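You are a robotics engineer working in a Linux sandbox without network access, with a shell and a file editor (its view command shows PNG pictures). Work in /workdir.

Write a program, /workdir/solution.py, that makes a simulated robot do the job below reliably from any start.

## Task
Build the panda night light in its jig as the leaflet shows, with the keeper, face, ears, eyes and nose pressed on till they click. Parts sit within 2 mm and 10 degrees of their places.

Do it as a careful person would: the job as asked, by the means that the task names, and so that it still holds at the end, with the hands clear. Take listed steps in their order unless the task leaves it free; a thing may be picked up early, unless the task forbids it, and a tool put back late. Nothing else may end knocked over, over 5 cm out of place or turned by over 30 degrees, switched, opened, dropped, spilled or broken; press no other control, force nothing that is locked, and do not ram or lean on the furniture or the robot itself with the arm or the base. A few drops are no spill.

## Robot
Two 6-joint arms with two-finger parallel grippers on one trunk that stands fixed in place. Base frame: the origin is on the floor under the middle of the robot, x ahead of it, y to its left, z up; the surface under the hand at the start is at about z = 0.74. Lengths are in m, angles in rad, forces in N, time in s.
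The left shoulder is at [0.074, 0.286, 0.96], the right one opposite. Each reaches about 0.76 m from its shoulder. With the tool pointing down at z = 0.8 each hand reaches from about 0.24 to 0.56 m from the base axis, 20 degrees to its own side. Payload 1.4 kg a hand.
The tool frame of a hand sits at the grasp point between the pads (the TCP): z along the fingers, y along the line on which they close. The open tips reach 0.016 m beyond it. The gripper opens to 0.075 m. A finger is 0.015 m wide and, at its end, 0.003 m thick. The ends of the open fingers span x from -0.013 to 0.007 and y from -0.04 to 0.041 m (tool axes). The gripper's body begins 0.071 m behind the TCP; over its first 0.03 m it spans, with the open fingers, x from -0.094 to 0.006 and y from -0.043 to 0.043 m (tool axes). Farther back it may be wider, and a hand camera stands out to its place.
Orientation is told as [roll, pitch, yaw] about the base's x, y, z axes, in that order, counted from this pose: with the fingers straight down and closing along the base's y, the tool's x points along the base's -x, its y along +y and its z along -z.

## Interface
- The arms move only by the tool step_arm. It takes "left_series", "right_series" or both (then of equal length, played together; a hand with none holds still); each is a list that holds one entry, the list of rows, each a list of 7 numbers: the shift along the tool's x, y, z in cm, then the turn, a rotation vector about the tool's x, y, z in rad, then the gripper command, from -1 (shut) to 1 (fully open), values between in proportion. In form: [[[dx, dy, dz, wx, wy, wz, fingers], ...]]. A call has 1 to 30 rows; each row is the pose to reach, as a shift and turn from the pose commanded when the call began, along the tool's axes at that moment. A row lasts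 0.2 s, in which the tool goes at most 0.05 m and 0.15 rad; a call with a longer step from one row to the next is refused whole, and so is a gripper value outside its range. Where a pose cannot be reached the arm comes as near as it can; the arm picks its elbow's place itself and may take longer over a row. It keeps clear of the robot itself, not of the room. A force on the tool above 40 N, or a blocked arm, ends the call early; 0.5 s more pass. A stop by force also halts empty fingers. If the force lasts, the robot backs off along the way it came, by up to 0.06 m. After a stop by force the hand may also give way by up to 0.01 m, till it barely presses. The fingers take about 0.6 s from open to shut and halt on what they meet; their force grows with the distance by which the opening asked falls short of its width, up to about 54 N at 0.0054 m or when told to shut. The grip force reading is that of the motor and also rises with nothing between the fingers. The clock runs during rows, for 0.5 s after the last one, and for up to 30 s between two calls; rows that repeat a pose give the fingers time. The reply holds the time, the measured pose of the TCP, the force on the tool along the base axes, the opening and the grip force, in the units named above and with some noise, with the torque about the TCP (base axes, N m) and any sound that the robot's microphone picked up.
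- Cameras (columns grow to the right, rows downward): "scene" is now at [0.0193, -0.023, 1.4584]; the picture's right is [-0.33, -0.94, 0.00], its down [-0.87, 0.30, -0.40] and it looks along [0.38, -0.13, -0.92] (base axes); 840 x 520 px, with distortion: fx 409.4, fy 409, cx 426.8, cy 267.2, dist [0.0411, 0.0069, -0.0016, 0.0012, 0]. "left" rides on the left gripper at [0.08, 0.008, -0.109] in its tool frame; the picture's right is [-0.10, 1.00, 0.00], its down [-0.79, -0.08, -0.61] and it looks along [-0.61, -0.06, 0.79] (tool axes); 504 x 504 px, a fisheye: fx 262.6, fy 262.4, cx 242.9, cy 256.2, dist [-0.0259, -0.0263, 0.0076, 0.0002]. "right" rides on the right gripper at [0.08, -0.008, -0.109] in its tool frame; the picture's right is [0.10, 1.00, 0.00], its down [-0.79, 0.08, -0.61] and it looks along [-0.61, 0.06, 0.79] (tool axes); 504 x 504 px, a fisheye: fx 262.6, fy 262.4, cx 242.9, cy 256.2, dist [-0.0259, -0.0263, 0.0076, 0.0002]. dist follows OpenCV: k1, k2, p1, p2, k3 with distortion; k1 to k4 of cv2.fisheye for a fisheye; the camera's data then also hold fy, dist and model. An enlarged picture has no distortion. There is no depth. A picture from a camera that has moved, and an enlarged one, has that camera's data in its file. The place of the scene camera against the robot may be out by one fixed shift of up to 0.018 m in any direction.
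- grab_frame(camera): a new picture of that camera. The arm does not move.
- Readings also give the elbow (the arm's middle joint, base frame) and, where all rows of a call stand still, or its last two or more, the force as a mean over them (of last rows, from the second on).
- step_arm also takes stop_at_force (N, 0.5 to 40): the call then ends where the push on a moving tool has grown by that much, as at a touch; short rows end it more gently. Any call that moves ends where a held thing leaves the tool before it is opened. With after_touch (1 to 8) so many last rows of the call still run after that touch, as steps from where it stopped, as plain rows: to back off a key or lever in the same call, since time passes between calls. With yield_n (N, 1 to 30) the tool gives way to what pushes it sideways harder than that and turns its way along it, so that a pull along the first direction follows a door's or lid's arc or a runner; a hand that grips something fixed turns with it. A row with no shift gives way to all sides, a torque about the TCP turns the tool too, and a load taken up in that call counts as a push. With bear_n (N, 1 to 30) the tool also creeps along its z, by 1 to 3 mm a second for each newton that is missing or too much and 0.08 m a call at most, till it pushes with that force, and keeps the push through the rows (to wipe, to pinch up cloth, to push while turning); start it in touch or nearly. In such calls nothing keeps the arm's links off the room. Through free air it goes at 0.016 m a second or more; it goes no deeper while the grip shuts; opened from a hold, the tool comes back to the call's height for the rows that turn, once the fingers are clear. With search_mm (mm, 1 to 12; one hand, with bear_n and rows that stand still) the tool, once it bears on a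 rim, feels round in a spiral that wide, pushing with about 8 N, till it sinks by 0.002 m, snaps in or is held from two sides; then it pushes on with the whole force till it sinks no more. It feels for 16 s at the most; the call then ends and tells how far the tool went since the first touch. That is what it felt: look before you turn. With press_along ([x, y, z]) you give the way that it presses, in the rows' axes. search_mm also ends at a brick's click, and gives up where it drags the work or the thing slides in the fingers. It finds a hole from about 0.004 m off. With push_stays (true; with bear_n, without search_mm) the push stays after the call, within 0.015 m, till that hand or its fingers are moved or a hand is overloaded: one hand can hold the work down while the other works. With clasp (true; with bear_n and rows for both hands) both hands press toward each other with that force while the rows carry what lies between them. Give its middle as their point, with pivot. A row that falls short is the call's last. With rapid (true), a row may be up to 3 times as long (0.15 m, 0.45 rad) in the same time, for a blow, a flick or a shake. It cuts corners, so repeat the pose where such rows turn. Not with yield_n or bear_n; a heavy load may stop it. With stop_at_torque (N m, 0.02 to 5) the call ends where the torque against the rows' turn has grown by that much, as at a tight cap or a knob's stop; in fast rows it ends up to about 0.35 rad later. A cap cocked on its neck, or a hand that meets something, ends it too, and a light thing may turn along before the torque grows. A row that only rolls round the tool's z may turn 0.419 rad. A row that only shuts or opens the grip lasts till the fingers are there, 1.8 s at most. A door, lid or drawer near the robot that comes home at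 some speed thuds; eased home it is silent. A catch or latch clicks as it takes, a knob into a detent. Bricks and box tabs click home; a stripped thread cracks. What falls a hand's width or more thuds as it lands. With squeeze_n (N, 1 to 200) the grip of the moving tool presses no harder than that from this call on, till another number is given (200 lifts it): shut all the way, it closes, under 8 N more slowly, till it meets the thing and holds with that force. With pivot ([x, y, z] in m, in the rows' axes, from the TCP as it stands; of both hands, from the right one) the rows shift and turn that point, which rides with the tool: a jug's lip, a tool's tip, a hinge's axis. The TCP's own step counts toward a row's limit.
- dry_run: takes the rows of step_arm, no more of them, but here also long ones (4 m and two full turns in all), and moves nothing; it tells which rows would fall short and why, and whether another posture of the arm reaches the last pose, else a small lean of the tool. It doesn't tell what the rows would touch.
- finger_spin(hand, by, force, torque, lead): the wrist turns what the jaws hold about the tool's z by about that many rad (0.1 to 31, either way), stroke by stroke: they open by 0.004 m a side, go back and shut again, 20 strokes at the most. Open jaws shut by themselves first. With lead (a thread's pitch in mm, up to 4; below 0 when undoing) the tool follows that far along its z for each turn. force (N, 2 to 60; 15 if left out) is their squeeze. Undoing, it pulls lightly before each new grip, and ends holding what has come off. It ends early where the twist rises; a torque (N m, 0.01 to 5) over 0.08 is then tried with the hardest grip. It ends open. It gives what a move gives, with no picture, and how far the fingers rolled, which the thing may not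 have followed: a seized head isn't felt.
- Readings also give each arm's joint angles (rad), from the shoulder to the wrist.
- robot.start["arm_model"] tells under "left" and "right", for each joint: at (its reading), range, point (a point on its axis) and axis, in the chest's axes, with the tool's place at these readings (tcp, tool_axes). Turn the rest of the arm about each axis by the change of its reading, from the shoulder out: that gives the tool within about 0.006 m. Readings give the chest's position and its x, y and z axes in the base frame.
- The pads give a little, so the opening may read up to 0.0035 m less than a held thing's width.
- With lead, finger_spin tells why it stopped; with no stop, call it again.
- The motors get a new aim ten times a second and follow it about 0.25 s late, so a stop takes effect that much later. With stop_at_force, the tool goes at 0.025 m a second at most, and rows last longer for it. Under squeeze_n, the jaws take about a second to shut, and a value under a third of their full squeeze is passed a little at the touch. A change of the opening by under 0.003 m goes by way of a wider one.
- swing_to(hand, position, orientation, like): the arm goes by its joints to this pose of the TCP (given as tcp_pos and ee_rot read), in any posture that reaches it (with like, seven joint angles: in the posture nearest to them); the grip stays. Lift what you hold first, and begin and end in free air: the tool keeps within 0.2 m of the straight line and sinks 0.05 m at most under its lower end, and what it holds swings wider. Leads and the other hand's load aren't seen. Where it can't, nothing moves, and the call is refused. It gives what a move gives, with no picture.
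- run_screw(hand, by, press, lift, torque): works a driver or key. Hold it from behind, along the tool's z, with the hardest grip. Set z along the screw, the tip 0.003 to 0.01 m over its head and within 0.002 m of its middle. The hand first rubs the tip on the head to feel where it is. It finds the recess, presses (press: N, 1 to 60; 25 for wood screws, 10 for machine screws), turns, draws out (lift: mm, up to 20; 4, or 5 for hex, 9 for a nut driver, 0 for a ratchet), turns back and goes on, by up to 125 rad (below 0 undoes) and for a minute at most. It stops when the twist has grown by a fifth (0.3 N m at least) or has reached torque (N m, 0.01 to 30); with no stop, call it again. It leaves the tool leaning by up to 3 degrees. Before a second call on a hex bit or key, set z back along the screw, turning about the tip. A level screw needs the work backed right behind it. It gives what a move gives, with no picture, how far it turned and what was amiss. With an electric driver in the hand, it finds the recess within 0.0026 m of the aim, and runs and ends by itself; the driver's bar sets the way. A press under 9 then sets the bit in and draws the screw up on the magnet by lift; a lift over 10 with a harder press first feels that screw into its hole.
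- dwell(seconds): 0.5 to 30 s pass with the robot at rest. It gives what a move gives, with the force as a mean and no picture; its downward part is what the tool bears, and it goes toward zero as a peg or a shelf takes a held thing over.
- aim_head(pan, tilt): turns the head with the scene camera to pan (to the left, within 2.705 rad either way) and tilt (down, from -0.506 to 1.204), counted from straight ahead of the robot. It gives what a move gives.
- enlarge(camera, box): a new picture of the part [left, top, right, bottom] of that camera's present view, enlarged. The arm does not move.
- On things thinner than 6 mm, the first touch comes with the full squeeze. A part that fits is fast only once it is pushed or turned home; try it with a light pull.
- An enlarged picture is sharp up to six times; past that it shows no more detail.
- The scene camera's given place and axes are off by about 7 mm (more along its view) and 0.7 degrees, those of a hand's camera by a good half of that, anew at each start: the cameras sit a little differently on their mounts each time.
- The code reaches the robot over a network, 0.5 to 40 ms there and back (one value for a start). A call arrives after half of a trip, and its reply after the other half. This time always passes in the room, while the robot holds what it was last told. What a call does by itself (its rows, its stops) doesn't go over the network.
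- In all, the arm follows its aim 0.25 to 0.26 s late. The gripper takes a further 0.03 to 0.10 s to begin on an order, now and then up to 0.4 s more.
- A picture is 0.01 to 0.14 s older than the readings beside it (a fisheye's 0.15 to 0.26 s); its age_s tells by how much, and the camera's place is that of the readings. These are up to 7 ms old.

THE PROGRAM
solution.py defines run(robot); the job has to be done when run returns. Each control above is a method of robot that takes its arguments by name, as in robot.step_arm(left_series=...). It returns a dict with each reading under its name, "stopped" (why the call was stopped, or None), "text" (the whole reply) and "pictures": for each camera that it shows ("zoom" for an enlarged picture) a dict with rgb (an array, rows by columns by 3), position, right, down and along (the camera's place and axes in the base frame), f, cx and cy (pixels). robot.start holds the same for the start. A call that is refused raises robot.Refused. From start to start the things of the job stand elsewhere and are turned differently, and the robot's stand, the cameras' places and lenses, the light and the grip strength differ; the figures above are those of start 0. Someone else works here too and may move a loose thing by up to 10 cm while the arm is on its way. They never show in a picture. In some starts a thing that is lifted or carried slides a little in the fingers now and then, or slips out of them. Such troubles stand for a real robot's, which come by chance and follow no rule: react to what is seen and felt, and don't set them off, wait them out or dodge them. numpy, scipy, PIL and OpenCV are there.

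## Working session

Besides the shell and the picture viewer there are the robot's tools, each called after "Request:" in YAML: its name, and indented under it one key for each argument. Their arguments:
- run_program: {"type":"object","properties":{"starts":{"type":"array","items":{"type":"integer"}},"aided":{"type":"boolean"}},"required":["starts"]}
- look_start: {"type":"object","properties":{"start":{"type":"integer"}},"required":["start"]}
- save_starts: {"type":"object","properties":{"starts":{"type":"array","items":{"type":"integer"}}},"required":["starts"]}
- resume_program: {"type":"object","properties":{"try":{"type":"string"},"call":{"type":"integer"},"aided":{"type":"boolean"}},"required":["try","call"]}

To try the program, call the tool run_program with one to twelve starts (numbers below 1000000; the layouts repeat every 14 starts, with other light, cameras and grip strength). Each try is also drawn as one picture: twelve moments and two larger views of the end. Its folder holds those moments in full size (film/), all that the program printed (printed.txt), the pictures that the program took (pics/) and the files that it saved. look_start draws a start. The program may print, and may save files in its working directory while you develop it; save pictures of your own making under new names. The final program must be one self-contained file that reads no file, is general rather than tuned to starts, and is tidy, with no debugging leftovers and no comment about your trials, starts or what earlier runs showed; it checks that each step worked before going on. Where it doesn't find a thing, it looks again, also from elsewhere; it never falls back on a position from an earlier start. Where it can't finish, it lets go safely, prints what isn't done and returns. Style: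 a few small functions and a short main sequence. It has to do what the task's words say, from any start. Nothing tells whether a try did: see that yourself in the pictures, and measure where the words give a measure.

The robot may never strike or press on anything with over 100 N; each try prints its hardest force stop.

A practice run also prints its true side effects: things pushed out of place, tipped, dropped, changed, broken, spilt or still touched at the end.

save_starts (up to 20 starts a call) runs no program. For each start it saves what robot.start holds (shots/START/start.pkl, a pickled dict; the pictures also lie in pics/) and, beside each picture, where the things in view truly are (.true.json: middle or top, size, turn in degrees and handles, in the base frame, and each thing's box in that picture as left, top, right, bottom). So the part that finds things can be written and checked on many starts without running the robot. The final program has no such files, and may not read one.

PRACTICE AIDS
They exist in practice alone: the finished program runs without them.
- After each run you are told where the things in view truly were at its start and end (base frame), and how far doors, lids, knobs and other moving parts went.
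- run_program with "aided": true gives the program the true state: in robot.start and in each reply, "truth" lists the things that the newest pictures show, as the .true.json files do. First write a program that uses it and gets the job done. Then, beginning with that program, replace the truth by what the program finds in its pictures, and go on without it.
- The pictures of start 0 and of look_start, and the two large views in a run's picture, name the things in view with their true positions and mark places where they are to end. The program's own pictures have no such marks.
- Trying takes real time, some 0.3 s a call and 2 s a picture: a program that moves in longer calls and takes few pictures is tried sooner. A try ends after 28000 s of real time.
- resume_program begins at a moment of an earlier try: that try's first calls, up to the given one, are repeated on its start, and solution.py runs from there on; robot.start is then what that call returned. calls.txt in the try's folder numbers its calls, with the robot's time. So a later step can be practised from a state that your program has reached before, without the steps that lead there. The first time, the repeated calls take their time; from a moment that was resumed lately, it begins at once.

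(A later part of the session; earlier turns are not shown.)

View /tmp/m0.png

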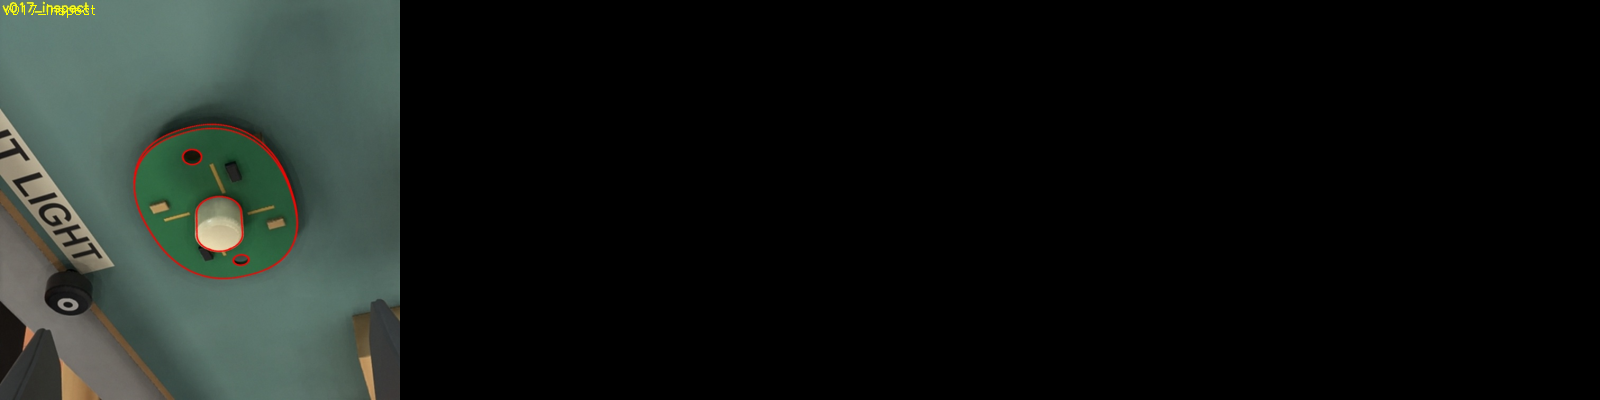

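Request:
run_program:
  starts: [105,106,107,108,109]

```text
start 105: the program ran to its end; ended at 1191 s after 407 calls; force stops 0; side effects: none; picture: runs/041_start105/film.png
truly, at the start (base frame, m): green circuit board middle [0.365, 0.025, 0.766], turned -90.0 degrees; flat mains blade middle [0.445, 0.029, 0.766], turned -90.0 degrees; flat mains blade middle [0.445, -0.009, 0.766], turned -90.0 degrees; orange pin keeper middle [0.337, -0.048, 0.758], turned 179.0 degrees; white panda face middle [0.472, -0.282, 0.76], turned 36.0 degrees; black panda ear middle [0.35, -0.108, 0.761], turned -26.0 degrees; black panda ear middle [0.278, -0.236, 0.748], turned -43.0 degrees; panda eye middle [0.292, 0.008, 0.747], turned 135.0 degrees; panda eye middle [0.383, -0.379, 0.746], turned 123.0 degrees; pink panda nose middle [0.317, -0.31, 0.759], turned -60.0 degrees; black shade ring middle [0.36, 0.295, 0.758], turned -90.0 degrees; shaded lamp work board middle [0.425, 0.41, 0.757], turned -90.0 degrees; round white bulb middle [0.357, 0.195, 0.791], turned -90.0 degrees; lamp plinth middle [0.475, 0.41, 0.769], turned -90.0 degrees; pink outlet face middle [0.39, -0.415, 0.758], turned -90.0 degrees; pink outlet face middle [0.327, -0.48, 0.758], turned -90.0 degrees
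truly, at the end (base frame, m): green circuit board middle [0.435, -0.105, 0.793], turned -91.0 degrees; flat mains blade middle [0.435, -0.099, 0.77], turned -92.0 degrees; flat mains blade middle [0.435, -0.111, 0.77], turned -92.0 degrees; orange pin keeper middle [0.435, -0.105, 0.781], turned -92.0 degrees; white panda face middle [0.435, -0.105, 0.795], turned -91.0 degrees; black panda ear middle [0.467, -0.14, 0.789], turned -140.0 degrees; black panda ear middle [0.469, -0.071, 0.789], turned 68.0 degrees; panda eye middle [0.439, -0.12, 0.804], turned 137.0 degrees; panda eye middle [0.44, -0.09, 0.804], turned 166.0 degrees; pink panda nose middle [0.424, -0.105, 0.804], turned -96.0 degrees; pink outlet face middle [0.327, -0.48, 0.758], turned -90.0 degrees; pink outlet face middle [0.39, -0.415, 0.758], turned -90.0 degrees; black shade ring middle [0.36, 0.295, 0.758], turned -90.0 degrees; pink outlet face middle [0.39, -0.48, 0.758], turned -90.0 degrees; round white bulb middle [0.357, 0.195, 0.791], turned -90.0 degrees; shaded lamp work board middle [0.425, 0.41, 0.757], turned -90.0 degrees
The blade is in.
The blade is in.
The keeper is in.
The circuit board is in.
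The face is in.
The ear is in.
The ear is in.
The eye is in.
The eye is in.
The nose is in.

start 106: the program ran to its end; ended at 1240 s after 444 calls; force stops 1, the hardest at 40 N; side effects: none; picture: runs/041_start106/film.png
truly, at the start (base frame, m): green circuit board middle [0.315, 0.075, 0.766], turned -90.0 degrees; flat mains blade middle [0.395, 0.079, 0.766], turned -90.0 degrees; flat mains blade middle [0.395, 0.041, 0.766], turned -90.0 degrees; orange pin keeper middle [0.471, 0.157, 0.746], turned 12.0 degrees; white panda face middle [0.292, -0.022, 0.76], turned -143.0 degrees; black panda ear middle [0.239, -0.272, 0.748], turned -32.0 degrees; black panda ear middle [0.417, -0.174, 0.761], turned -66.0 degrees; panda eye middle [0.368, -0.237, 0.759], turned -60.0 degrees; panda eye middle [0.463, -0.06, 0.747], turned -104.0 degrees; pink panda nose middle [0.416, 0.139, 0.759], turned -49.0 degrees; night light back shell middle [0.391, -0.055, 0.783], turned -90.0 degrees; night light work board middle [0.35, -0.055, 0.759], turned -90.0 degrees; black shade ring middle [0.31, 0.345, 0.758], turned -90.0 degrees; shaded lamp work board middle [0.375, 0.46, 0.757], turned -90.0 degrees; lamp plinth middle [0.425, 0.46, 0.769], turned -90.0 degrees; round white bulb middle [0.307, 0.245, 0.791], turned -90.0 degrees
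truly, at the end (base frame, m): green circuit board middle [0.385, -0.054, 0.793], turned -89.0 degrees; flat mains blade middle [0.384, -0.048, 0.77], turned -90.0 degrees; flat mains blade middle [0.384, -0.06, 0.77], turned -89.0 degrees; orange pin keeper middle [0.385, -0.054, 0.781], turned -89.0 degrees; white panda face middle [0.385, -0.054, 0.795], turned -89.0 degrees; black panda ear middle [0.418, -0.089, 0.789], turned -86.0 degrees; black panda ear middle [0.418, -0.02, 0.789], turned -156.0 degrees; panda eye middle [0.39, -0.069, 0.804], turned -79.0 degrees; panda eye middle [0.39, -0.039, 0.804], turned -71.0 degrees; pink panda nose middle [0.374, -0.055, 0.804], turned -69.0 degrees; pink outlet face middle [0.277, -0.43, 0.758], turned -90.0 degrees; black shade ring middle [0.31, 0.345, 0.758], turned -90.0 degrees; pink outlet face middle [0.34, -0.365, 0.758], turned -90.0 degrees; pink outlet face middle [0.34, -0.43, 0.758], turned -90.0 degrees; round white bulb middle [0.307, 0.245, 0.791], turned -90.0 degrees; shaded lamp work board middle [0.375, 0.46, 0.757], turned -90.0 degrees
The blade is in.
The blade is in.
The keeper is in.
The circuit board is in.
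The face is in.
The ear is in.
The ear is in.
The eye is in.
The eye is in.
The nose is in.

start 107: the program ran to its end; ended at 1354 s after 468 calls; force stops 0; side effects: none; picture: runs/041_start107/film.png
truly, at the start (base frame, m): green circuit board middle [0.265, 0.125, 0.766], turned -90.0 degrees; flat mains blade middle [0.345, 0.129, 0.766], turned -90.0 degrees; flat mains blade middle [0.345, 0.091, 0.766], turned -90.0 degrees; orange pin keeper middle [0.391, 0.036, 0.758], turned 3.0 degrees; white panda face middle [0.214, -0.183, 0.76], turned 84.0 degrees; black panda ear middle [0.412, -0.088, 0.748], turned 127.0 degrees; black panda ear middle [0.338, -0.181, 0.761], turned -32.0 degrees; panda eye middle [0.364, -0.086, 0.759], turned 115.0 degrees; panda eye middle [0.205, 0.107, 0.759], turned 77.0 degrees; pink panda nose middle [0.282, -0.034, 0.759], turned 72.0 degrees; night light back shell middle [0.341, -0.005, 0.783], turned -90.0 degrees; round white bulb middle [0.257, 0.295, 0.791], turned -90.0 degrees; night light work board middle [0.3, -0.005, 0.759], turned -90.0 degrees; enamel lamp shade middle [0.375, 0.315, 0.763], turned -90.0 degrees; pink outlet face middle [0.29, -0.315, 0.758], turned -90.0 degrees; brass contact strip middle [0.35, -0.35, 0.761], turned -90.0 degrees
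truly, at the end (base frame, m): green circuit board middle [0.335, -0.005, 0.793], turned -88.0 degrees; flat mains blade middle [0.335, -0.011, 0.77], turned -88.0 degrees; orange pin keeper middle [0.335, -0.004, 0.781], turned -88.0 degrees; white panda face middle [0.335, -0.004, 0.795], turned -89.0 degrees; black panda ear middle [0.369, -0.038, 0.789], turned 82.0 degrees; black panda ear middle [0.367, 0.031, 0.789], turned 76.0 degrees; panda eye middle [0.339, 0.011, 0.804], turned 166.0 degrees; panda eye middle [0.34, -0.019, 0.804], turned -111.0 degrees; pink panda nose middle [0.324, -0.005, 0.804], turned -86.0 degrees; round white bulb middle [0.257, 0.295, 0.791], turned -90.0 degrees; pink outlet face middle [0.227, -0.38, 0.758], turned -90.0 degrees; black shade ring middle [0.26, 0.395, 0.758], turned -90.0 degrees; pink outlet face middle [0.29, -0.38, 0.758], turned -90.0 degrees; pink outlet face middle [0.29, -0.315, 0.758], turned -90.0 degrees; brass contact strip middle [0.35, -0.35, 0.761], turned -90.0 degrees; upper block shell middle [0.243, -0.555, 0.759], turned -90.0 degrees
The blade is in.
The blade is in.
The keeper is in.
The circuit board is in.
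The face is in.
The ear is in.
The ear is in.
The eye is in.
The eye is in.
Trying again: the nose is askew in the fingers.
The nose is in.

start 108: the program ran to its end; ended at 1344 s after 467 calls; force stops 0; side effects: none; picture: runs/041_start108/film.png
truly, at the start (base frame, m): green circuit board middle [0.365, 0.125, 0.766], turned -90.0 degrees; flat mains blade middle [0.445, 0.129, 0.766], turned -90.0 degrees; flat mains blade middle [0.445, 0.091, 0.766], turned -90.0 degrees; orange pin keeper middle [0.491, -0.096, 0.758], turned 74.0 degrees; white panda face middle [0.328, 0.021, 0.76], turned 18.0 degrees; black panda ear middle [0.421, -0.185, 0.761], turned 12.0 degrees; black panda ear middle [0.352, -0.165, 0.76], turned 163.0 degrees; panda eye middle [0.499, 0.037, 0.758], turned -88.0 degrees; panda eye middle [0.279, -0.128, 0.747], turned -140.0 degrees; round white bulb middle [0.357, 0.295, 0.791], turned -90.0 degrees; night light back shell middle [0.441, -0.005, 0.783], turned -90.0 degrees; night light work board middle [0.4, -0.005, 0.759], turned -90.0 degrees; pink outlet face middle [0.39, -0.315, 0.758], turned -90.0 degrees; enamel lamp shade middle [0.475, 0.315, 0.763], turned -90.0 degrees; pink outlet face middle [0.327, -0.38, 0.758], turned -90.0 degrees; black shade ring middle [0.36, 0.395, 0.758], turned -90.0 degrees
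truly, at the end (base frame, m): green circuit board middle [0.436, -0.004, 0.793], turned 90.0 degrees; orange pin keeper middle [0.435, -0.004, 0.781], turned 89.0 degrees; white panda face middle [0.435, -0.004, 0.795], turned -89.0 degrees; black panda ear middle [0.469, 0.03, 0.789], turned 47.0 degrees; black panda ear middle [0.469, -0.039, 0.789], turned 81.0 degrees; panda eye middle [0.441, -0.019, 0.804], turned 44.0 degrees; panda eye middle [0.44, 0.011, 0.804], turned -127.0 degrees; pink panda nose middle [0.424, -0.004, 0.804], turned 94.0 degrees; round white bulb middle [0.357, 0.295, 0.791], turned -90.0 degrees; pink outlet face middle [0.327, -0.38, 0.758], turned -90.0 degrees; black shade ring middle [0.36, 0.395, 0.758], turned -90.0 degrees; pink outlet face middle [0.39, -0.38, 0.758], turned -90.0 degrees; pink outlet face middle [0.39, -0.315, 0.758], turned -90.0 degrees; upper block shell middle [0.343, -0.555, 0.759], turned -90.0 degrees; brass contact strip middle [0.45, -0.35, 0.761], turned -90.0 degrees; shaded lamp work board middle [0.425, 0.51, 0.757], turned -90.0 degrees
The blade is in.
The blade is in.
The keeper is in.
The circuit board is in.
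The face is in.
The ear is in.
The ear is in.
The eye is in.
The eye is in.
The nose is in.

start 109: the program ran to its end; ended at 1924 s after 634 calls; force stops 0; side effects: none; picture: runs/041_start109/film.png
truly, at the start (base frame, m): green circuit board middle [0.465, 0.175, 0.766], turned -90.0 degrees; flat mains blade middle [0.545, 0.179, 0.766], turned -90.0 degrees; flat mains blade middle [0.545, 0.141, 0.766], turned -90.0 degrees; orange pin keeper middle [0.373, 0.159, 0.746], turned 178.0 degrees; white panda face middle [0.555, -0.146, 0.76], turned 33.0 degrees; black panda ear middle [0.385, -0.034, 0.748], turned 21.0 degrees; black panda ear middle [0.515, 0.229, 0.761], turned 39.0 degrees; panda eye middle [0.593, 0.005, 0.759], turned -62.0 degrees; panda eye middle [0.382, -0.158, 0.747], turned 175.0 degrees; pink panda nose middle [0.546, -0.078, 0.759], turned 167.0 degrees; black shade ring middle [0.46, 0.445, 0.758], turned -90.0 degrees; round white bulb middle [0.457, 0.345, 0.791], turned -90.0 degrees; pink outlet face middle [0.49, -0.265, 0.758], turned -90.0 degrees; pink outlet face middle [0.427, -0.33, 0.758], turned -90.0 degrees; pink outlet face middle [0.49, -0.33, 0.758], turned -90.0 degrees; night light work board middle [0.5, 0.045, 0.759], turned -90.0 degrees
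truly, at the end (base frame, m): green circuit board middle [0.535, 0.045, 0.793], turned -95.0 degrees; orange pin keeper middle [0.535, 0.045, 0.781], turned 85.0 degrees; white panda face middle [0.535, 0.045, 0.795], turned -95.0 degrees; black panda ear middle [0.572, 0.077, 0.789], turned 59.0 degrees; black panda ear middle [0.566, 0.008, 0.789], turned 5.0 degrees; panda eye middle [0.539, 0.03, 0.804], turned 131.0 degrees; panda eye middle [0.542, 0.06, 0.804], turned -98.0 degrees; pink panda nose middle [0.524, 0.046, 0.804], turned 170.0 degrees; round white bulb middle [0.457, 0.345, 0.791], turned -90.0 degrees; pink outlet face middle [0.427, -0.33, 0.758], turned -90.0 degrees; black shade ring middle [0.46, 0.445, 0.758], turned -90.0 degrees; upper block shell middle [0.443, -0.505, 0.759], turned -90.0 degrees; pink outlet face middle [0.49, -0.33, 0.758], turned -90.0 degrees; pink outlet face middle [0.49, -0.265, 0.758], turned -90.0 degrees; extension block work board middle [0.505, -0.505, 0.775], turned -90.0 degrees; brass contact strip middle [0.55, -0.3, 0.761], turned -90.0 degrees
The blade is in.
The blade is in.
The keeper is in.
The circuit board is in.
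The face is in.
The ear is in.
The ear is in.
The eye is in.
Trying again: the part is not firmly between the fingers.
The eye is in.
The nose is in.
```

```bash
cd /workdir && cmp solution.py final_v1.py && wc -l solution.py && ls | head -100
```

```text
1596 solution.py
a.txt
b.txt
build.sh
c1.py
c2.py
c3.py
c4.py
c5.py
cal.pkl
dev.py
dv.py
e1.py
e2.py
e3.py
e4.py
e5.py
e6.py
ed.py
exp.py
final.py
final_v1.py
kin.py
l2.sh
lg.sh
m.png
mont.py
old
p1.py
p2.pkl
p2.py
p3.py
parts.pkl
pfit.py
pics
plot.py
runs
shell_par.pkl
shots
solution.py
src
src_bak10
src_bak11
src_bak12
src_bak3
src_bak4
src_bak5
src_bak6
src_bak7
src_bak8
src_bak9
start0
t10.py
t11.py
t12.py
t13.py
t14.py
t15.py
t16.py
t17.py
t18.py
t19.py
t2.py
t20.py
t21.py
t22.py
t23.py
t24.py
t25.py
t26.py
t27.py
t28.py
t29.py
t30.py
t31.py
t32.py
t33.py
t34.py
t35.py
t36.py
t37.py
t38.py
t39.py
t40.py
t41.py
t42.py
t43.py
t44.py
t45.py
t46.py
t47.py
t48.py
t49.py
t5.py
t50.py
t51.py
t52.py
t53.py
t54.py
t55.py
```

Request:
run_program:
  starts: [110,111,112,113]

```text
start 110: the program ran to its end; ended at 2933 s after 822 calls; force stops 0; side effects: panda back was pushed out of place; picture: runs/042_start110/film.png
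truly, at the start (base frame, m): green circuit board middle [0.465, 0.075, 0.766], turned -90.0 degrees; orange pin keeper middle [0.475, 0.153, 0.758], turned -122.0 degrees; white panda face middle [0.559, -0.241, 0.76], turned 30.0 degrees; black panda ear middle [0.45, -0.219, 0.761], turned -109.0 degrees; black panda ear middle [0.468, 0.018, 0.761], turned 79.0 degrees; panda eye middle [0.375, -0.19, 0.747], turned -63.0 degrees; panda eye middle [0.482, -0.078, 0.759], turned -137.0 degrees; pink panda nose middle [0.631, -0.067, 0.747], turned -35.0 degrees; round white bulb middle [0.457, 0.245, 0.791], turned -90.0 degrees; night light work board middle [0.5, -0.055, 0.759], turned -90.0 degrees; night light back shell middle [0.541, -0.055, 0.783], turned -90.0 degrees; black shade ring middle [0.46, 0.345, 0.758], turned -90.0 degrees; enamel lamp shade middle [0.575, 0.265, 0.763], turned -90.0 degrees; pink outlet face middle [0.49, -0.365, 0.758], turned -90.0 degrees; pink outlet face middle [0.427, -0.43, 0.758], turned -90.0 degrees; pink outlet face middle [0.49, -0.43, 0.758], turned -90.0 degrees
truly, at the end (base frame, m): green circuit board middle [0.456, -0.079, 0.786], turned -73.0 degrees; orange pin keeper middle [0.457, -0.083, 0.775], turned 107.0 degrees; white panda face middle [0.456, -0.079, 0.787], turned -73.0 degrees; black panda ear middle [0.436, -0.03, 0.763], turned 41.0 degrees; black panda ear middle [0.527, -0.142, 0.76], turned -70.0 degrees; panda eye middle [0.375, -0.19, 0.747], turned -63.0 degrees; panda eye middle [0.482, -0.09, 0.759], turned -148.0 degrees; pink panda nose middle [0.631, -0.067, 0.747], turned -35.0 degrees; night light back shell middle [0.463, -0.082, 0.775], turned -73.0 degrees; night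 light work board middle [0.496, -0.053, 0.759], turned -89.0 degrees; pink outlet face middle [0.49, -0.365, 0.758], turned -90.0 degrees; brass contact strip middle [0.55, -0.4, 0.761], turned -90.0 degrees; brass contact strip middle [0.59, -0.4, 0.761], turned -90.0 degrees; pink outlet face middle [0.49, -0.43, 0.758], turned -90.0 degrees; night light leaflet middle [0.786, 0.01, 0.873], turned -93.0 degrees; pink outlet face middle [0.427, -0.43, 0.758], turned -90.0 degrees
The blade is in.
The blade is in.
The keeper is in.
The circuit board is in.
The face is in.
Trying again: the fingers do not get round the ear.
Trying again: the fingers do not get round the ear.
Trying again: the ear is not where it was.
Trying again: the fingers do not get round the ear.
Trying again: the fingers do not get round the ear.
Trying again: the fingers do not get round the ear.
Trying again: the ear is not where it was.
Trying again: the work is not to be seen in the jig.
Not finished: the ear is not in. Not in yet: ear, ear, eye, eye, nose.

start 111: the program ran to its end; ended at 2369 s after 747 calls; force stops 0; side effects: none; picture: runs/042_start111/film.png
truly, at the start (base frame, m): green circuit board middle [0.465, 0.125, 0.766], turned -90.0 degrees; flat mains blade middle [0.545, 0.129, 0.766], turned -90.0 degrees; orange pin keeper middle [0.662, 0.131, 0.746], turned -66.0 degrees; white panda face middle [0.558, -0.093, 0.76], turned -165.0 degrees; black panda ear middle [0.557, -0.266, 0.748], turned 151.0 degrees; black panda ear middle [0.405, 0.019, 0.761], turned -131.0 degrees; panda eye middle [0.625, 0.029, 0.747], turned 78.0 degrees; panda eye middle [0.492, -0.273, 0.746], turned 180.0 degrees; pink panda nose middle [0.38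, -0.024, 0.747], turned 50.0 degrees; black shade ring middle [0.46, 0.395, 0.758], turned -90.0 degrees; round white bulb middle [0.457, 0.295, 0.791], turned -90.0 degrees; night light work board middle [0.5, -0.005, 0.759], turned -90.0 degrees; night light back shell middle [0.541, -0.005, 0.783], turned -90.0 degrees; pink outlet face middle [0.49, -0.315, 0.758], turned -90.0 degrees; shaded lamp work board middle [0.525, 0.51, 0.757], turned -90.0 degrees; pink outlet face middle [0.427, -0.38, 0.758], turned -90.0 degrees
truly, at the end (base frame, m): green circuit board middle [0.535, -0.004, 0.793], turned -86.0 degrees; white panda face middle [0.535, -0.004, 0.795], turned -85.0 degrees; black panda ear middle [0.571, -0.036, 0.789], turned 173.0 degrees; black panda ear middle [0.566, 0.033, 0.789], turned 155.0 degrees; panda eye middle [0.541, -0.019, 0.804], turned -108.0 degrees; panda eye middle [0.539, 0.011, 0.804], turned 8.0 degrees; pink panda nose middle [0.524, -0.005, 0.804], turned 122.0 degrees; pink outlet face middle [0.427, -0.38, 0.758], turned -90.0 degrees; round white bulb middle [0.457, 0.295, 0.791], turned -90.0 degrees; black shade ring middle [0.46, 0.395, 0.758], turned -90.0 degrees; upper block shell middle [0.443, -0.555, 0.759], turned -90.0 degrees; pink outlet face middle [0.49, -0.38, 0.758], turned -90.0 degrees; pink outlet face middle [0.49, -0.315, 0.758], turned -90.0 degrees; shaded lamp work board middle [0.525, 0.51, 0.757], turned -90.0 degrees; extension block work board middle [0.505, -0.555, 0.775], turned -90.0 degrees; brass contact strip middle [0.55, -0.35, 0.761], turned -90.0 degrees
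The blade is in.
The blade is in.
The keeper is in.
The circuit board is in.
The face is in.
The ear is in.
The ear is in.
The eye is in.
Trying again: the right arm was held up.
The eye is in.
The nose is in.

start 112: the program ran to its end; ended at 2170 s after 673 calls; force stops 0; side effects: none; picture: runs/042_start112/film.png
truly, at the start (base frame, m): green circuit board middle [0.265, 0.075, 0.766], turned -90.0 degrees; flat mains blade middle [0.345, 0.079, 0.766], turned -90.0 degrees; flat mains blade middle [0.345, 0.041, 0.766], turned -90.0 degrees; orange pin keeper middle [0.249, -0.008, 0.758], turned -142.0 degrees; white panda face middle [0.384, -0.246, 0.76], turned -127.0 degrees; black panda ear middle [0.384, 0.089, 0.761], turned -133.0 degrees; black panda ear middle [0.179, -0.32, 0.748], turned 116.0 degrees; panda eye middle [0.248, -0.108, 0.759], turned -79.0 degrees; panda eye middle [0.23, -0.054, 0.759], turned 138.0 degrees; pink panda nose middle [0.179, -0.052, 0.747], turned -41.0 degrees; night light back shell middle [0.341, -0.055, 0.783], turned -90.0 degrees; night light work board middle [0.3, -0.055, 0.759], turned -90.0 degrees; round white bulb middle [0.257, 0.245, 0.791], turned -90.0 degrees; pink outlet face middle [0.29, -0.365, 0.758], turned -90.0 degrees; brass contact strip middle [0.35, -0.4, 0.761], turned -90.0 degrees; enamel lamp shade middle [0.375, 0.265, 0.763], turned -90.0 degrees
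truly, at the end (base frame, m): green circuit board middle [0.335, -0.055, 0.793], turned -92.0 degrees; flat mains blade middle [0.335, -0.049, 0.77], turned -92.0 degrees; orange pin keeper middle [0.335, -0.055, 0.781], turned -91.0 degrees; white panda face middle [0.335, -0.055, 0.795], turned -92.0 degrees; black panda ear middle [0.369, -0.021, 0.789], turned -172.0 degrees; black panda ear middle [0.367, -0.09, 0.789], turned -7.0 degrees; panda eye middle [0.339, -0.07, 0.804], turned -47.0 degrees; panda eye middle [0.34, -0.04, 0.804], turned 65.0 degrees; pink panda nose middle [0.324, -0.055, 0.804], turned 23.0 degrees; pink outlet face middle [0.227, -0.43, 0.758], turned -90.0 degrees; black shade ring middle [0.26, 0.345, 0.758], turned -90.0 degrees; pink outlet face middle [0.29, -0.43, 0.758], turned -90.0 degrees; round white bulb middle [0.257, 0.245, 0.791], turned -90.0 degrees; pink outlet face middle [0.29, -0.365, 0.758], turned -90.0 degrees; brass contact strip middle [0.35, -0.4, 0.761], turned -90.0 degrees; shaded lamp work board middle [0.325, 0.46, 0.757], turned -90.0 degrees
The blade is in.
The blade is in.
The keeper is in.
The circuit board is in.
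The face is in.
The ear is in.
Trying again: the ear is not where it was.
Trying again: the ear is not held where it seems.
The ear is in.
The eye is in.
The eye is in.
Trying again: the nose is not to be found.
Trying again: the nose is not to be found.
Trying again: the nose is not to be found.
The nose is in.

start 113: the program ran to its end; ended at 1592 s after 520 calls; force stops 0; side effects: none; picture: runs/042_start113/film.png
truly, at the start (base frame, m): green circuit board middle [0.365, 0.125, 0.766], turned -90.0 degrees; flat mains blade middle [0.445, 0.129, 0.766], turned -90.0 degrees; flat mains blade middle [0.445, 0.091, 0.766], turned -90.0 degrees; orange pin keeper middle [0.516, 0.048, 0.748], turned 101.0 degrees; white panda face middle [0.461, -0.187, 0.76], turned 165.0 degrees; black panda ear middle [0.312, -0.189, 0.761], turned -39.0 degrees; black panda ear middle [0.379, -0.14, 0.763], turned -80.0 degrees; panda eye middle [0.48, 0.134, 0.759], turned -35.0 degrees; panda eye middle [0.51, -0.053, 0.747], turned 32.0 degrees; pink panda nose middle [0.277, 0.01, 0.747], turned -59.0 degrees; black shade ring middle [0.36, 0.395, 0.758], turned -90.0 degrees; round white bulb middle [0.357, 0.295, 0.791], turned -90.0 degrees; night light back shell middle [0.441, -0.005, 0.783], turned -90.0 degrees; night light work board middle [0.4, -0.005, 0.759], turned -90.0 degrees; shaded lamp work board middle [0.425, 0.51, 0.757], turned -90.0 degrees; pink outlet face middle [0.39, -0.315, 0.758], turned -90.0 degrees
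truly, at the end (base frame, m): green circuit board middle [0.435, -0.004, 0.793], turned 90.0 degrees; orange pin keeper middle [0.435, -0.005, 0.781], turned 90.0 degrees; white panda face middle [0.435, -0.005, 0.795], turned -88.0 degrees; black panda ear middle [0.469, 0.03, 0.789], turned 71.0 degrees; black panda ear middle [0.469, -0.039, 0.789], turned -157.0 degrees; panda eye middle [0.44, 0.011, 0.804], turned 154.0 degrees; panda eye middle [0.441, -0.019, 0.804], turned 38.0 degrees; pink panda nose middle [0.424, -0.005, 0.804], turned 159.0 degrees; pink outlet face middle [0.327, -0.38, 0.758], turned -90.0 degrees; round white bulb middle [0.357, 0.295, 0.791], turned -90.0 degrees; black shade ring middle [0.36, 0.395, 0.758], turned -90.0 degrees; pink outlet face middle [0.39, -0.38, 0.758], turned -90.0 degrees; upper block shell middle [0.343, -0.555, 0.759], turned -90.0 degrees; pink outlet face middle [0.39, -0.315, 0.758], turned -90.0 degrees; brass contact strip middle [0.45, -0.35, 0.761], turned -90.0 degrees; shaded lamp work board middle [0.425, 0.51, 0.757], turned -90.0 degrees
The blade is in.
The blade is in.
The keeper is in.
The circuit board is in.
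The face is in.
The ear is in.
The ear is in.
The eye is in.
The eye is in.
The nose is in.
```

```bash
cd /workdir && ls runs/042_start110 && ls runs/042_start110/pics | wc -l && wc -l runs/042_start110/calls.txt && cat runs/042_start110/printed.txt
```

```text
calls.txt
film
film.png
pics
printed.txt
solution.py
308
822 runs/042_start110/calls.txt
The blade is in.
The blade is in.
The keeper is in.
The circuit board is in.
The face is in.
Trying again: the fingers do not get round the ear.
Trying again: the fingers do not get round the ear.
Trying again: the ear is not where it was.
Trying again: the fingers do not get round the ear.
Trying again: the fingers do not get round the ear.
Trying again: the fingers do not get round the ear.
Trying again: the ear is not where it was.
Trying again: the work is not to be seen in the jig.
Not finished: the ear is not in. Not in yet: ear, ear, eye, eye, nose.
```

View /workdir/runs/042_start110/film.png

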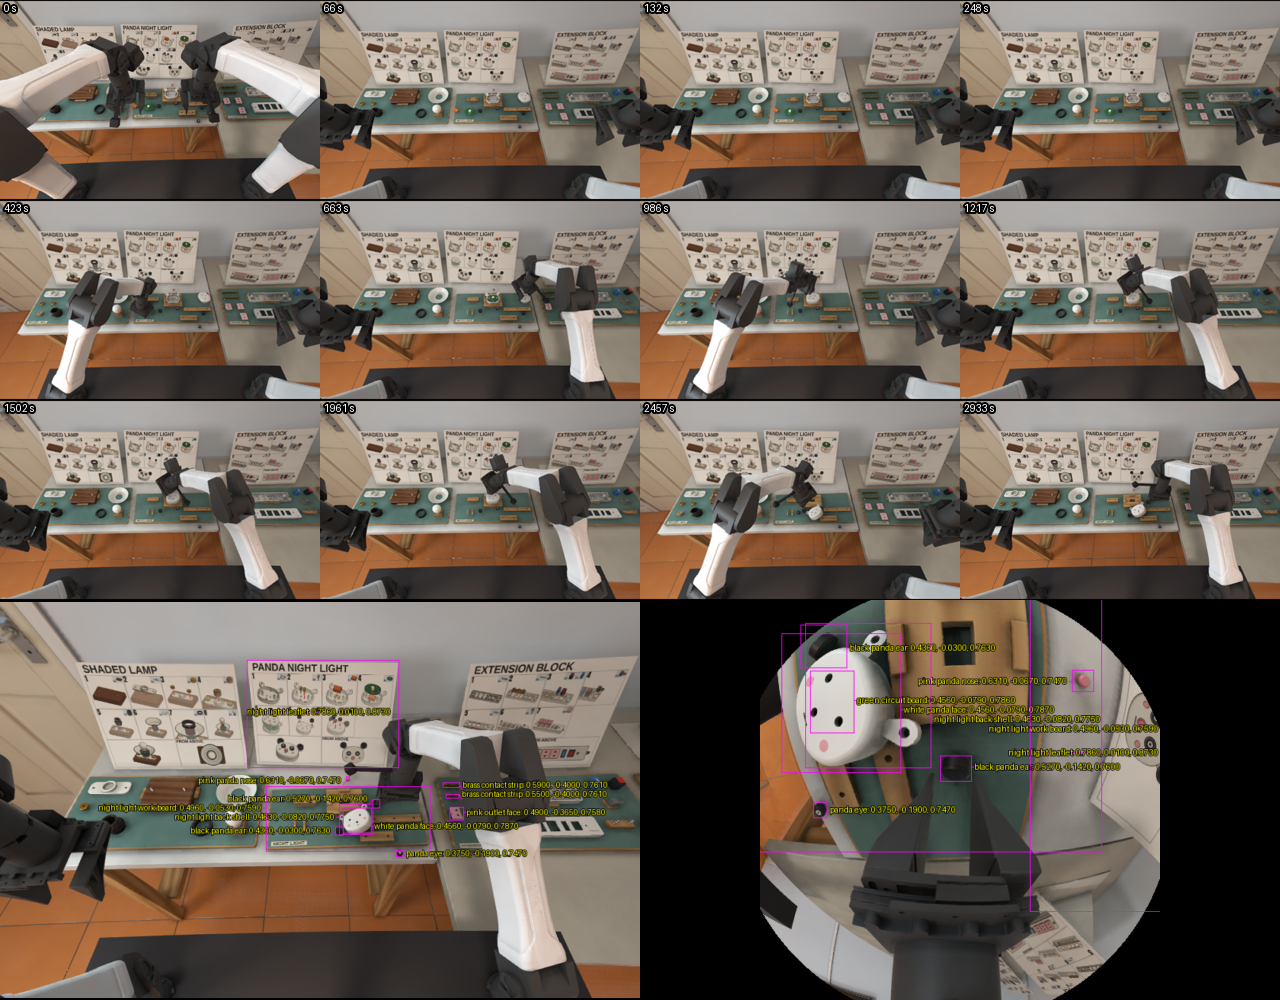

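```bash
cd /workdir && cat mont.py; ls runs/042_start110/pics | tail -130 | tr '\n' ' '; echo; sed -n '380,822p' runs/042_start110/calls.txt | cut -c1-110 | awk 'NR%1==0' | head -30; grep -n "^def \|^class " solution.py | wc -l; grep -n "do not get round\|is not where it was\|not to be seen in the jig" solution.py
```

```text
import sys,cv2,numpy as np
def mont(files,out,cols=2,w=None):
    ims=[cv2.imread(f) if isinstance(f,str) else f for f in files]
    if w: ims=[cv2.resize(i,(w,int(i.shape[0]*w/i.shape[1])),interpolation=cv2.INTER_AREA if w<i.shape[1] else cv2.INTER_CUBIC) for i in ims]
    H=max(i.shape[0] for i in ims);W=max(i.shape[1] for i in ims)
    rows=(len(ims)+cols-1)//cols
    o=np.zeros((rows*H,cols*W,3),np.uint8)
    for k,i in enumerate(ims):
        o[k//cols*H:k//cols*H+i.shape[0],k%cols*W:k%cols*W+i.shape[1]]=i
        if isinstance(files[k],str): cv2.putText(o,files[k].split('/')[-1][:-4],(k%cols*W+3,k//cols*H+14),0,0.45,(0,255,255),1)
    cv2.imwrite(out,o)
if __name__=='__main__':
    mont(sys.argv[4:],sys.argv[1],int(sys.argv[2]),int(sys.argv[3]))
495_zoom.json 495_zoom.png 498_zoom.json 498_zoom.png 504_zoom.json 504_zoom.png 507_zoom.json 507_zoom.png 509_zoom.json 509_zoom.png 516_zoom.json 516_zoom.png 526_zoom.json 526_zoom.png 529_zoom.json 529_zoom.png 536_zoom.json 536_zoom.png 539_zoom.json 539_zoom.png 545_zoom.json 545_zoom.png 554_zoom.json 554_zoom.png 563_zoom.json 563_zoom.png 570_zoom.json 570_zoom.png 580_zoom.json 580_zoom.png 588_zoom.json 588_zoom.png 596_zoom.json 596_zoom.png 599_zoom.json 599_zoom.png 606_zoom.json 606_zoom.png 615_zoom.json 615_zoom.png 618_zoom.json 618_zoom.png 626_zoom.json 626_zoom.png 629_zoom.json 629_zoom.png 633_zoom.json 633_zoom.png 639_zoom.json 639_zoom.png 642_zoom.json 642_zoom.png 644_zoom.json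 644_zoom.png 649_zoom.json 649_zoom.png 659_zoom.json 659_zoom.png 662_zoom.json 662_zoom.png 668_zoom.json 668_zoom.png 671_zoom.json 671_zoom.png 677_zoom.json 677_zoom.png 685_zoom.json 685_zoom.png 695_zoom.json 695_zoom.png 703_zoom.json 703_zoom.png 712_zoom.json 712_zoom.png 715_zoom.json 715_zoom.png 717_zoom.json 717_zoom.png 727_zoom.json 727_zoom.png 745_zoom.json 745_zoom.png 748_zoom.json 748_zoom.png 751_zoom.json 751_zoom.png 759_zoom.json 759_zoom.png 764_zoom.json 764_zoom.png 766_zoom.json 766_zoom.png 774_zoom.json 774_zoom.png 777_zoom.json 777_zoom.png 779_zoom.json 779_zoom.png 787_zoom.json 787_zoom.png 792_zoom.json 792_zoom.png 795_zoom.json 795_zoom.png 802_zoom.json 802_zoom.png 807_zoom.json 807_zoom.png 810_zoom.json 810_zoom.png 817_zoom.json 817_zoom.png 822_zoom.json 822_zoom.png 824_zoom.json 824_zoom.png 830_zoom.json 830_zoom.png 846_zoom.json 846_zoom.png 855_zoom.json 855_zoom.png 858_zoom.json 858_zoom.png 860_zoom.json 860_zoom.png 868_zoom.json 868_zoom.png 876_zoom.json 876_zoom.png 
380 1212.4 s step_arm
381 1217.2 s step_arm
382 1221.9 s step_arm
383 1226.7 s step_arm
384 1226.7 s enlarge
385 1231.7 s step_arm
386 1233.0 s step_arm
387 1239.0 s step_arm
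388 1239.7 s swing_to
389 1240.7 s step_arm
390 1246.9 s step_arm
391 1246.9 s enlarge
392 1254.1 s step_arm
393 1254.8 s swing_to
394 1256.9 s step_arm
395 1263.0 s step_arm
396 1267.4 s step_arm
397 1272.1 s step_arm
398 1276.9 s step_arm
399 1281.6 s step_arm
400 1281.7 s enlarge
401 1287.9 s step_arm
402 1290.7 s step_arm
403 1292.9 s step_arm
404 1298.9 s step_arm
405 1300.6 s step_arm
406 1307.0 s step_arm
407 1307.8 s swing_to
408 1313.7 s step_arm
409 1313.7 s enlarge
68
1341:            raise Trouble(f"the {kind.name} is not where it was")
1356:            raise Trouble(f"the fingers do not get round the {kind.name}")
1408:            raise Trouble("the work is not to be seen in the jig")
```

```bash
cd /workdir && grep -n "^def \|^class \|^    def " solution.py
```

```text
20:class Trouble(Exception):
24:class Stopped(Trouble):
30:def unit(v):
34:def rot(v):
38:def rotvec(R):
42:def pose(p=(0, 0, 0), R=np.eye(3)):
50:def spot(x, y, z):
54:def turn(axis, angles):
58:def carry(T, p):
64:def diff(A, B):
69:def nudge(T, d):
73:def angle(a, b, axis):
79:def grid(*ranges):
83:def span(half, step):
89:def oval(a, b, z, x=0, y=0, power=2.0, n=48):
95:def disc(r, z, x=0, y=0):
99:def rect(a, b, z, x=0, y=0):
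103:def block(a, b, low, high, x=0, y=0):
107:def lathe(*profile, x=0, y=0):
111:def egg(a, b, *profile):
115:class Shape:
118:    def __init__(self, solids, marks=(), step=0.5 * MM, crease=72):
142:    def hides(self, eye, points):
152:    def outline(self, eye):
159:def button(r, h, inset, bevel, rings=()):
164:def fingers(gap, sections):
206:def lowest(hands):
212:def grips_on(band, azimuth, width, half, roll=0):
228:class Kind:
233:    def __init__(self, name, shape, paint, area, sides, band, spins, rests, entry, push, snaps,
246:    def slope(self, T):
252:    def lies(self):
262:def button_kind(name, shape, paint, area, r, side, tilts, push):
295:def camera_pose(picture):
300:def project(picture, points):
316:def painted(rgb, paint, slack=1):
326:def sample(image, pixels):
333:def body(points, T):
339:def doubled(n):
346:class View:
349:    def __init__(self, picture, camera, covers=()):
353:    def pixels(self, points):
356:    def scale(self, T):
359:    def shows(self, points, covers=()):
366:    def edges(self, shape, T, covers=()):
376:    def field(self, blur, faint=0.25):
386:    def scores(self, shape, T, shifts, blur, covers=(), paint=None):
396:    def sweep(self, shape, T, shifts, blur, covers=(), paint=None):
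401:    def locate(self, kind, T, shifts, give, covers=()):
412:    def around(self, T, across, deep, step):
419:    def seek(self, u, n, reach):
432:    def fit(self, shape, T, spread, prior=None, covers=(), reaches=(2, 1.4, 1, 0.7, 0.5, 0.35, 0.25, 0.25)):
451:    def whitening(self, jig):
456:    def tint(self, paint, outlines):
463:    def match(self, kind, T, covers=()):
473:def spread(shift, lift, tilt, spin):
478:def enlarge(robot, name, lens, point, radius):
498:def way_in(T):
504:def lifted(T, height):
508:class Listener:
512:    def __init__(self, robot):
515:    def __getattr__(self, name):
530:class Chain:
533:    def __init__(self, start, side):
540:    def moved(self, q, joints):
547:    def forward(self, q):
550:    def jacobian(self, q):
554:    def inverse(self, T):
580:class Arm:
583:    def __init__(self, robot, side):
594:    def note(self, reply):
599:    def tool(self, q=None, error=None):
604:    def joints(self, T):
609:    def learn(self, seen, true):
616:    def look(self, point, radius):
621:    def swing(self, q):
629:    def play(self, aims, pace=0.04, **options):
650:    def fenced(self, aim):
659:    def ramp(self, start, end, pace):
664:    def grip(self, opening, **options):
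668:    def prepare(self, T):
678:    def lead(self, down=True):
683:    def descend(self, T, free=True, beyond=0):
699:    def hover(self, T, within):
703:    def bend(self, force, lever=(0, 0, 0)):
707:    def slide(self, T, pace=0.005, force=0):
712:    def rise(self, height):
715:    def press(self, *forces, lever=(0, 0, 0)):
724:    def relax(self):
749:def beside(prism, points):
757:def apart(prism, points):
763:def brush(size):
767:def hand_balls():
785:def hand_at(T, gap):
789:def limb_at(arm, T, gap):
799:class Bench:
802:    def __init__(self, jig, leaflet):
811:    def place_plate(self, shift):
815:    def prism(self, kind, T):
821:    def solid(self):
825:    def ground(self, points):
831:    def dropped(self, shape, T):
837:    def clearance(self, points, radii, skip=None, most=20):
850:    def others(self, skip):
853:    def has(self, kind):
856:    def covers(self):
860:    def blobs(self, view):
889:    def identify(self, view, kind, point, across):
904:    def refine(self, view, kind, T, covers):
922:def headroom(arm, q, gap):
931:def pose_costs(bench, arm, poses, gaps, target, skip=None, wish=3, least=-0.75):
955:def stances(away, rolls=(-20, 0, 20)):
961:def cheapest(costs, what):
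967:def vantage(bench, arms, point, away, seen=(), slant=48, ahead=8):
978:def outlooks(bench, arm):
987:def hold_costs(bench, arms, kind, grips, poses, play, skip, least=-0.75):
995:def free_places(bench, kind, skip):
1007:def resting(bench, kind, place, tilts):
1015:def plan_drop(bench, arm):
1024:def plan_regrasps(bench, arms, kind, T, value):
1039:def best_move(arms, grips, parts, take, ends, put, way):
1046:def plan_move(bench, arms, kind, T, seat, failed=()):
1051:    def taking(grips, play=6 * MM, least=-0.75):
1075:def plan_press(bench, arms, kind, seat):
1092:def route(bench, arm, q, opening):
1123:def is_seated(kind, part, seat, ray):
1131:def miss(kind, part, seat):
1137:def misjudged(off, ray):
1142:class Job:
1143:    def __init__(self, robot):
1149:    def prepare(self):
1157:    def home(self, arm):
1160:    def other(self, arm):
1163:    def travel(self, arm, q, opening=0.075):
1168:    def follow(self, arm, q, opening):
1176:    def retire(self, arm):
1181:    def park(self):
1185:    def scene(self, point, radius):
1189:    def find_bench(self):
1213:    def calibrate(self, arm):
1246:    def find_fingers(self, arm):
1254:    def survey(self):
1260:    def scan(self, place):
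1269:    def sightings(self, view):
1289:    def watch(self, point, radius, seen=(), slant=48):
1295:    def inspect(self, kind, point):
1310:    def find(self, kind):
1323:    def opening(self, hand, width, skip, plays=(16, 12, 9, 7, 5, 3.5)):
1329:    def arrive(self, arm, hand, above, opening=0):
1335:    def confirm(self, kind, move):
1344:    def pick(self, kind, move):
1367:    def check_grip(self, move):
1372:    def grasped(self, arm, view, pitches):
1391:    def look_at_work(self, arm, seat, radius=0.05):
1394:    def seat_in(self, view, seat, covers):
1411:    def sight(self, kind, move, pitches=()):
1421:    def entry(self, kind, move, pitches=PITCHES):
1425:    def feel(self, kind, move):
1439:    def peck(self, kind, arm, hand, push):
1449:    def insert(self, kind, move):
1481:    def seat(self, kind, move):
1486:    def thumb(self, kind, seat):
1497:    def sits(self, kind, seat):
1505:    def is_home(self, kind, move):
1517:    def release(self, arm):
1525:    def set_down(self, arm, end):
1531:    def recover(self):
1542:    def perform(self, kind, move):
1550:    def install(self, kind, place):
1568:    def finish(self):
1574:    def tighten(self):
1586:def run(robot):
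```

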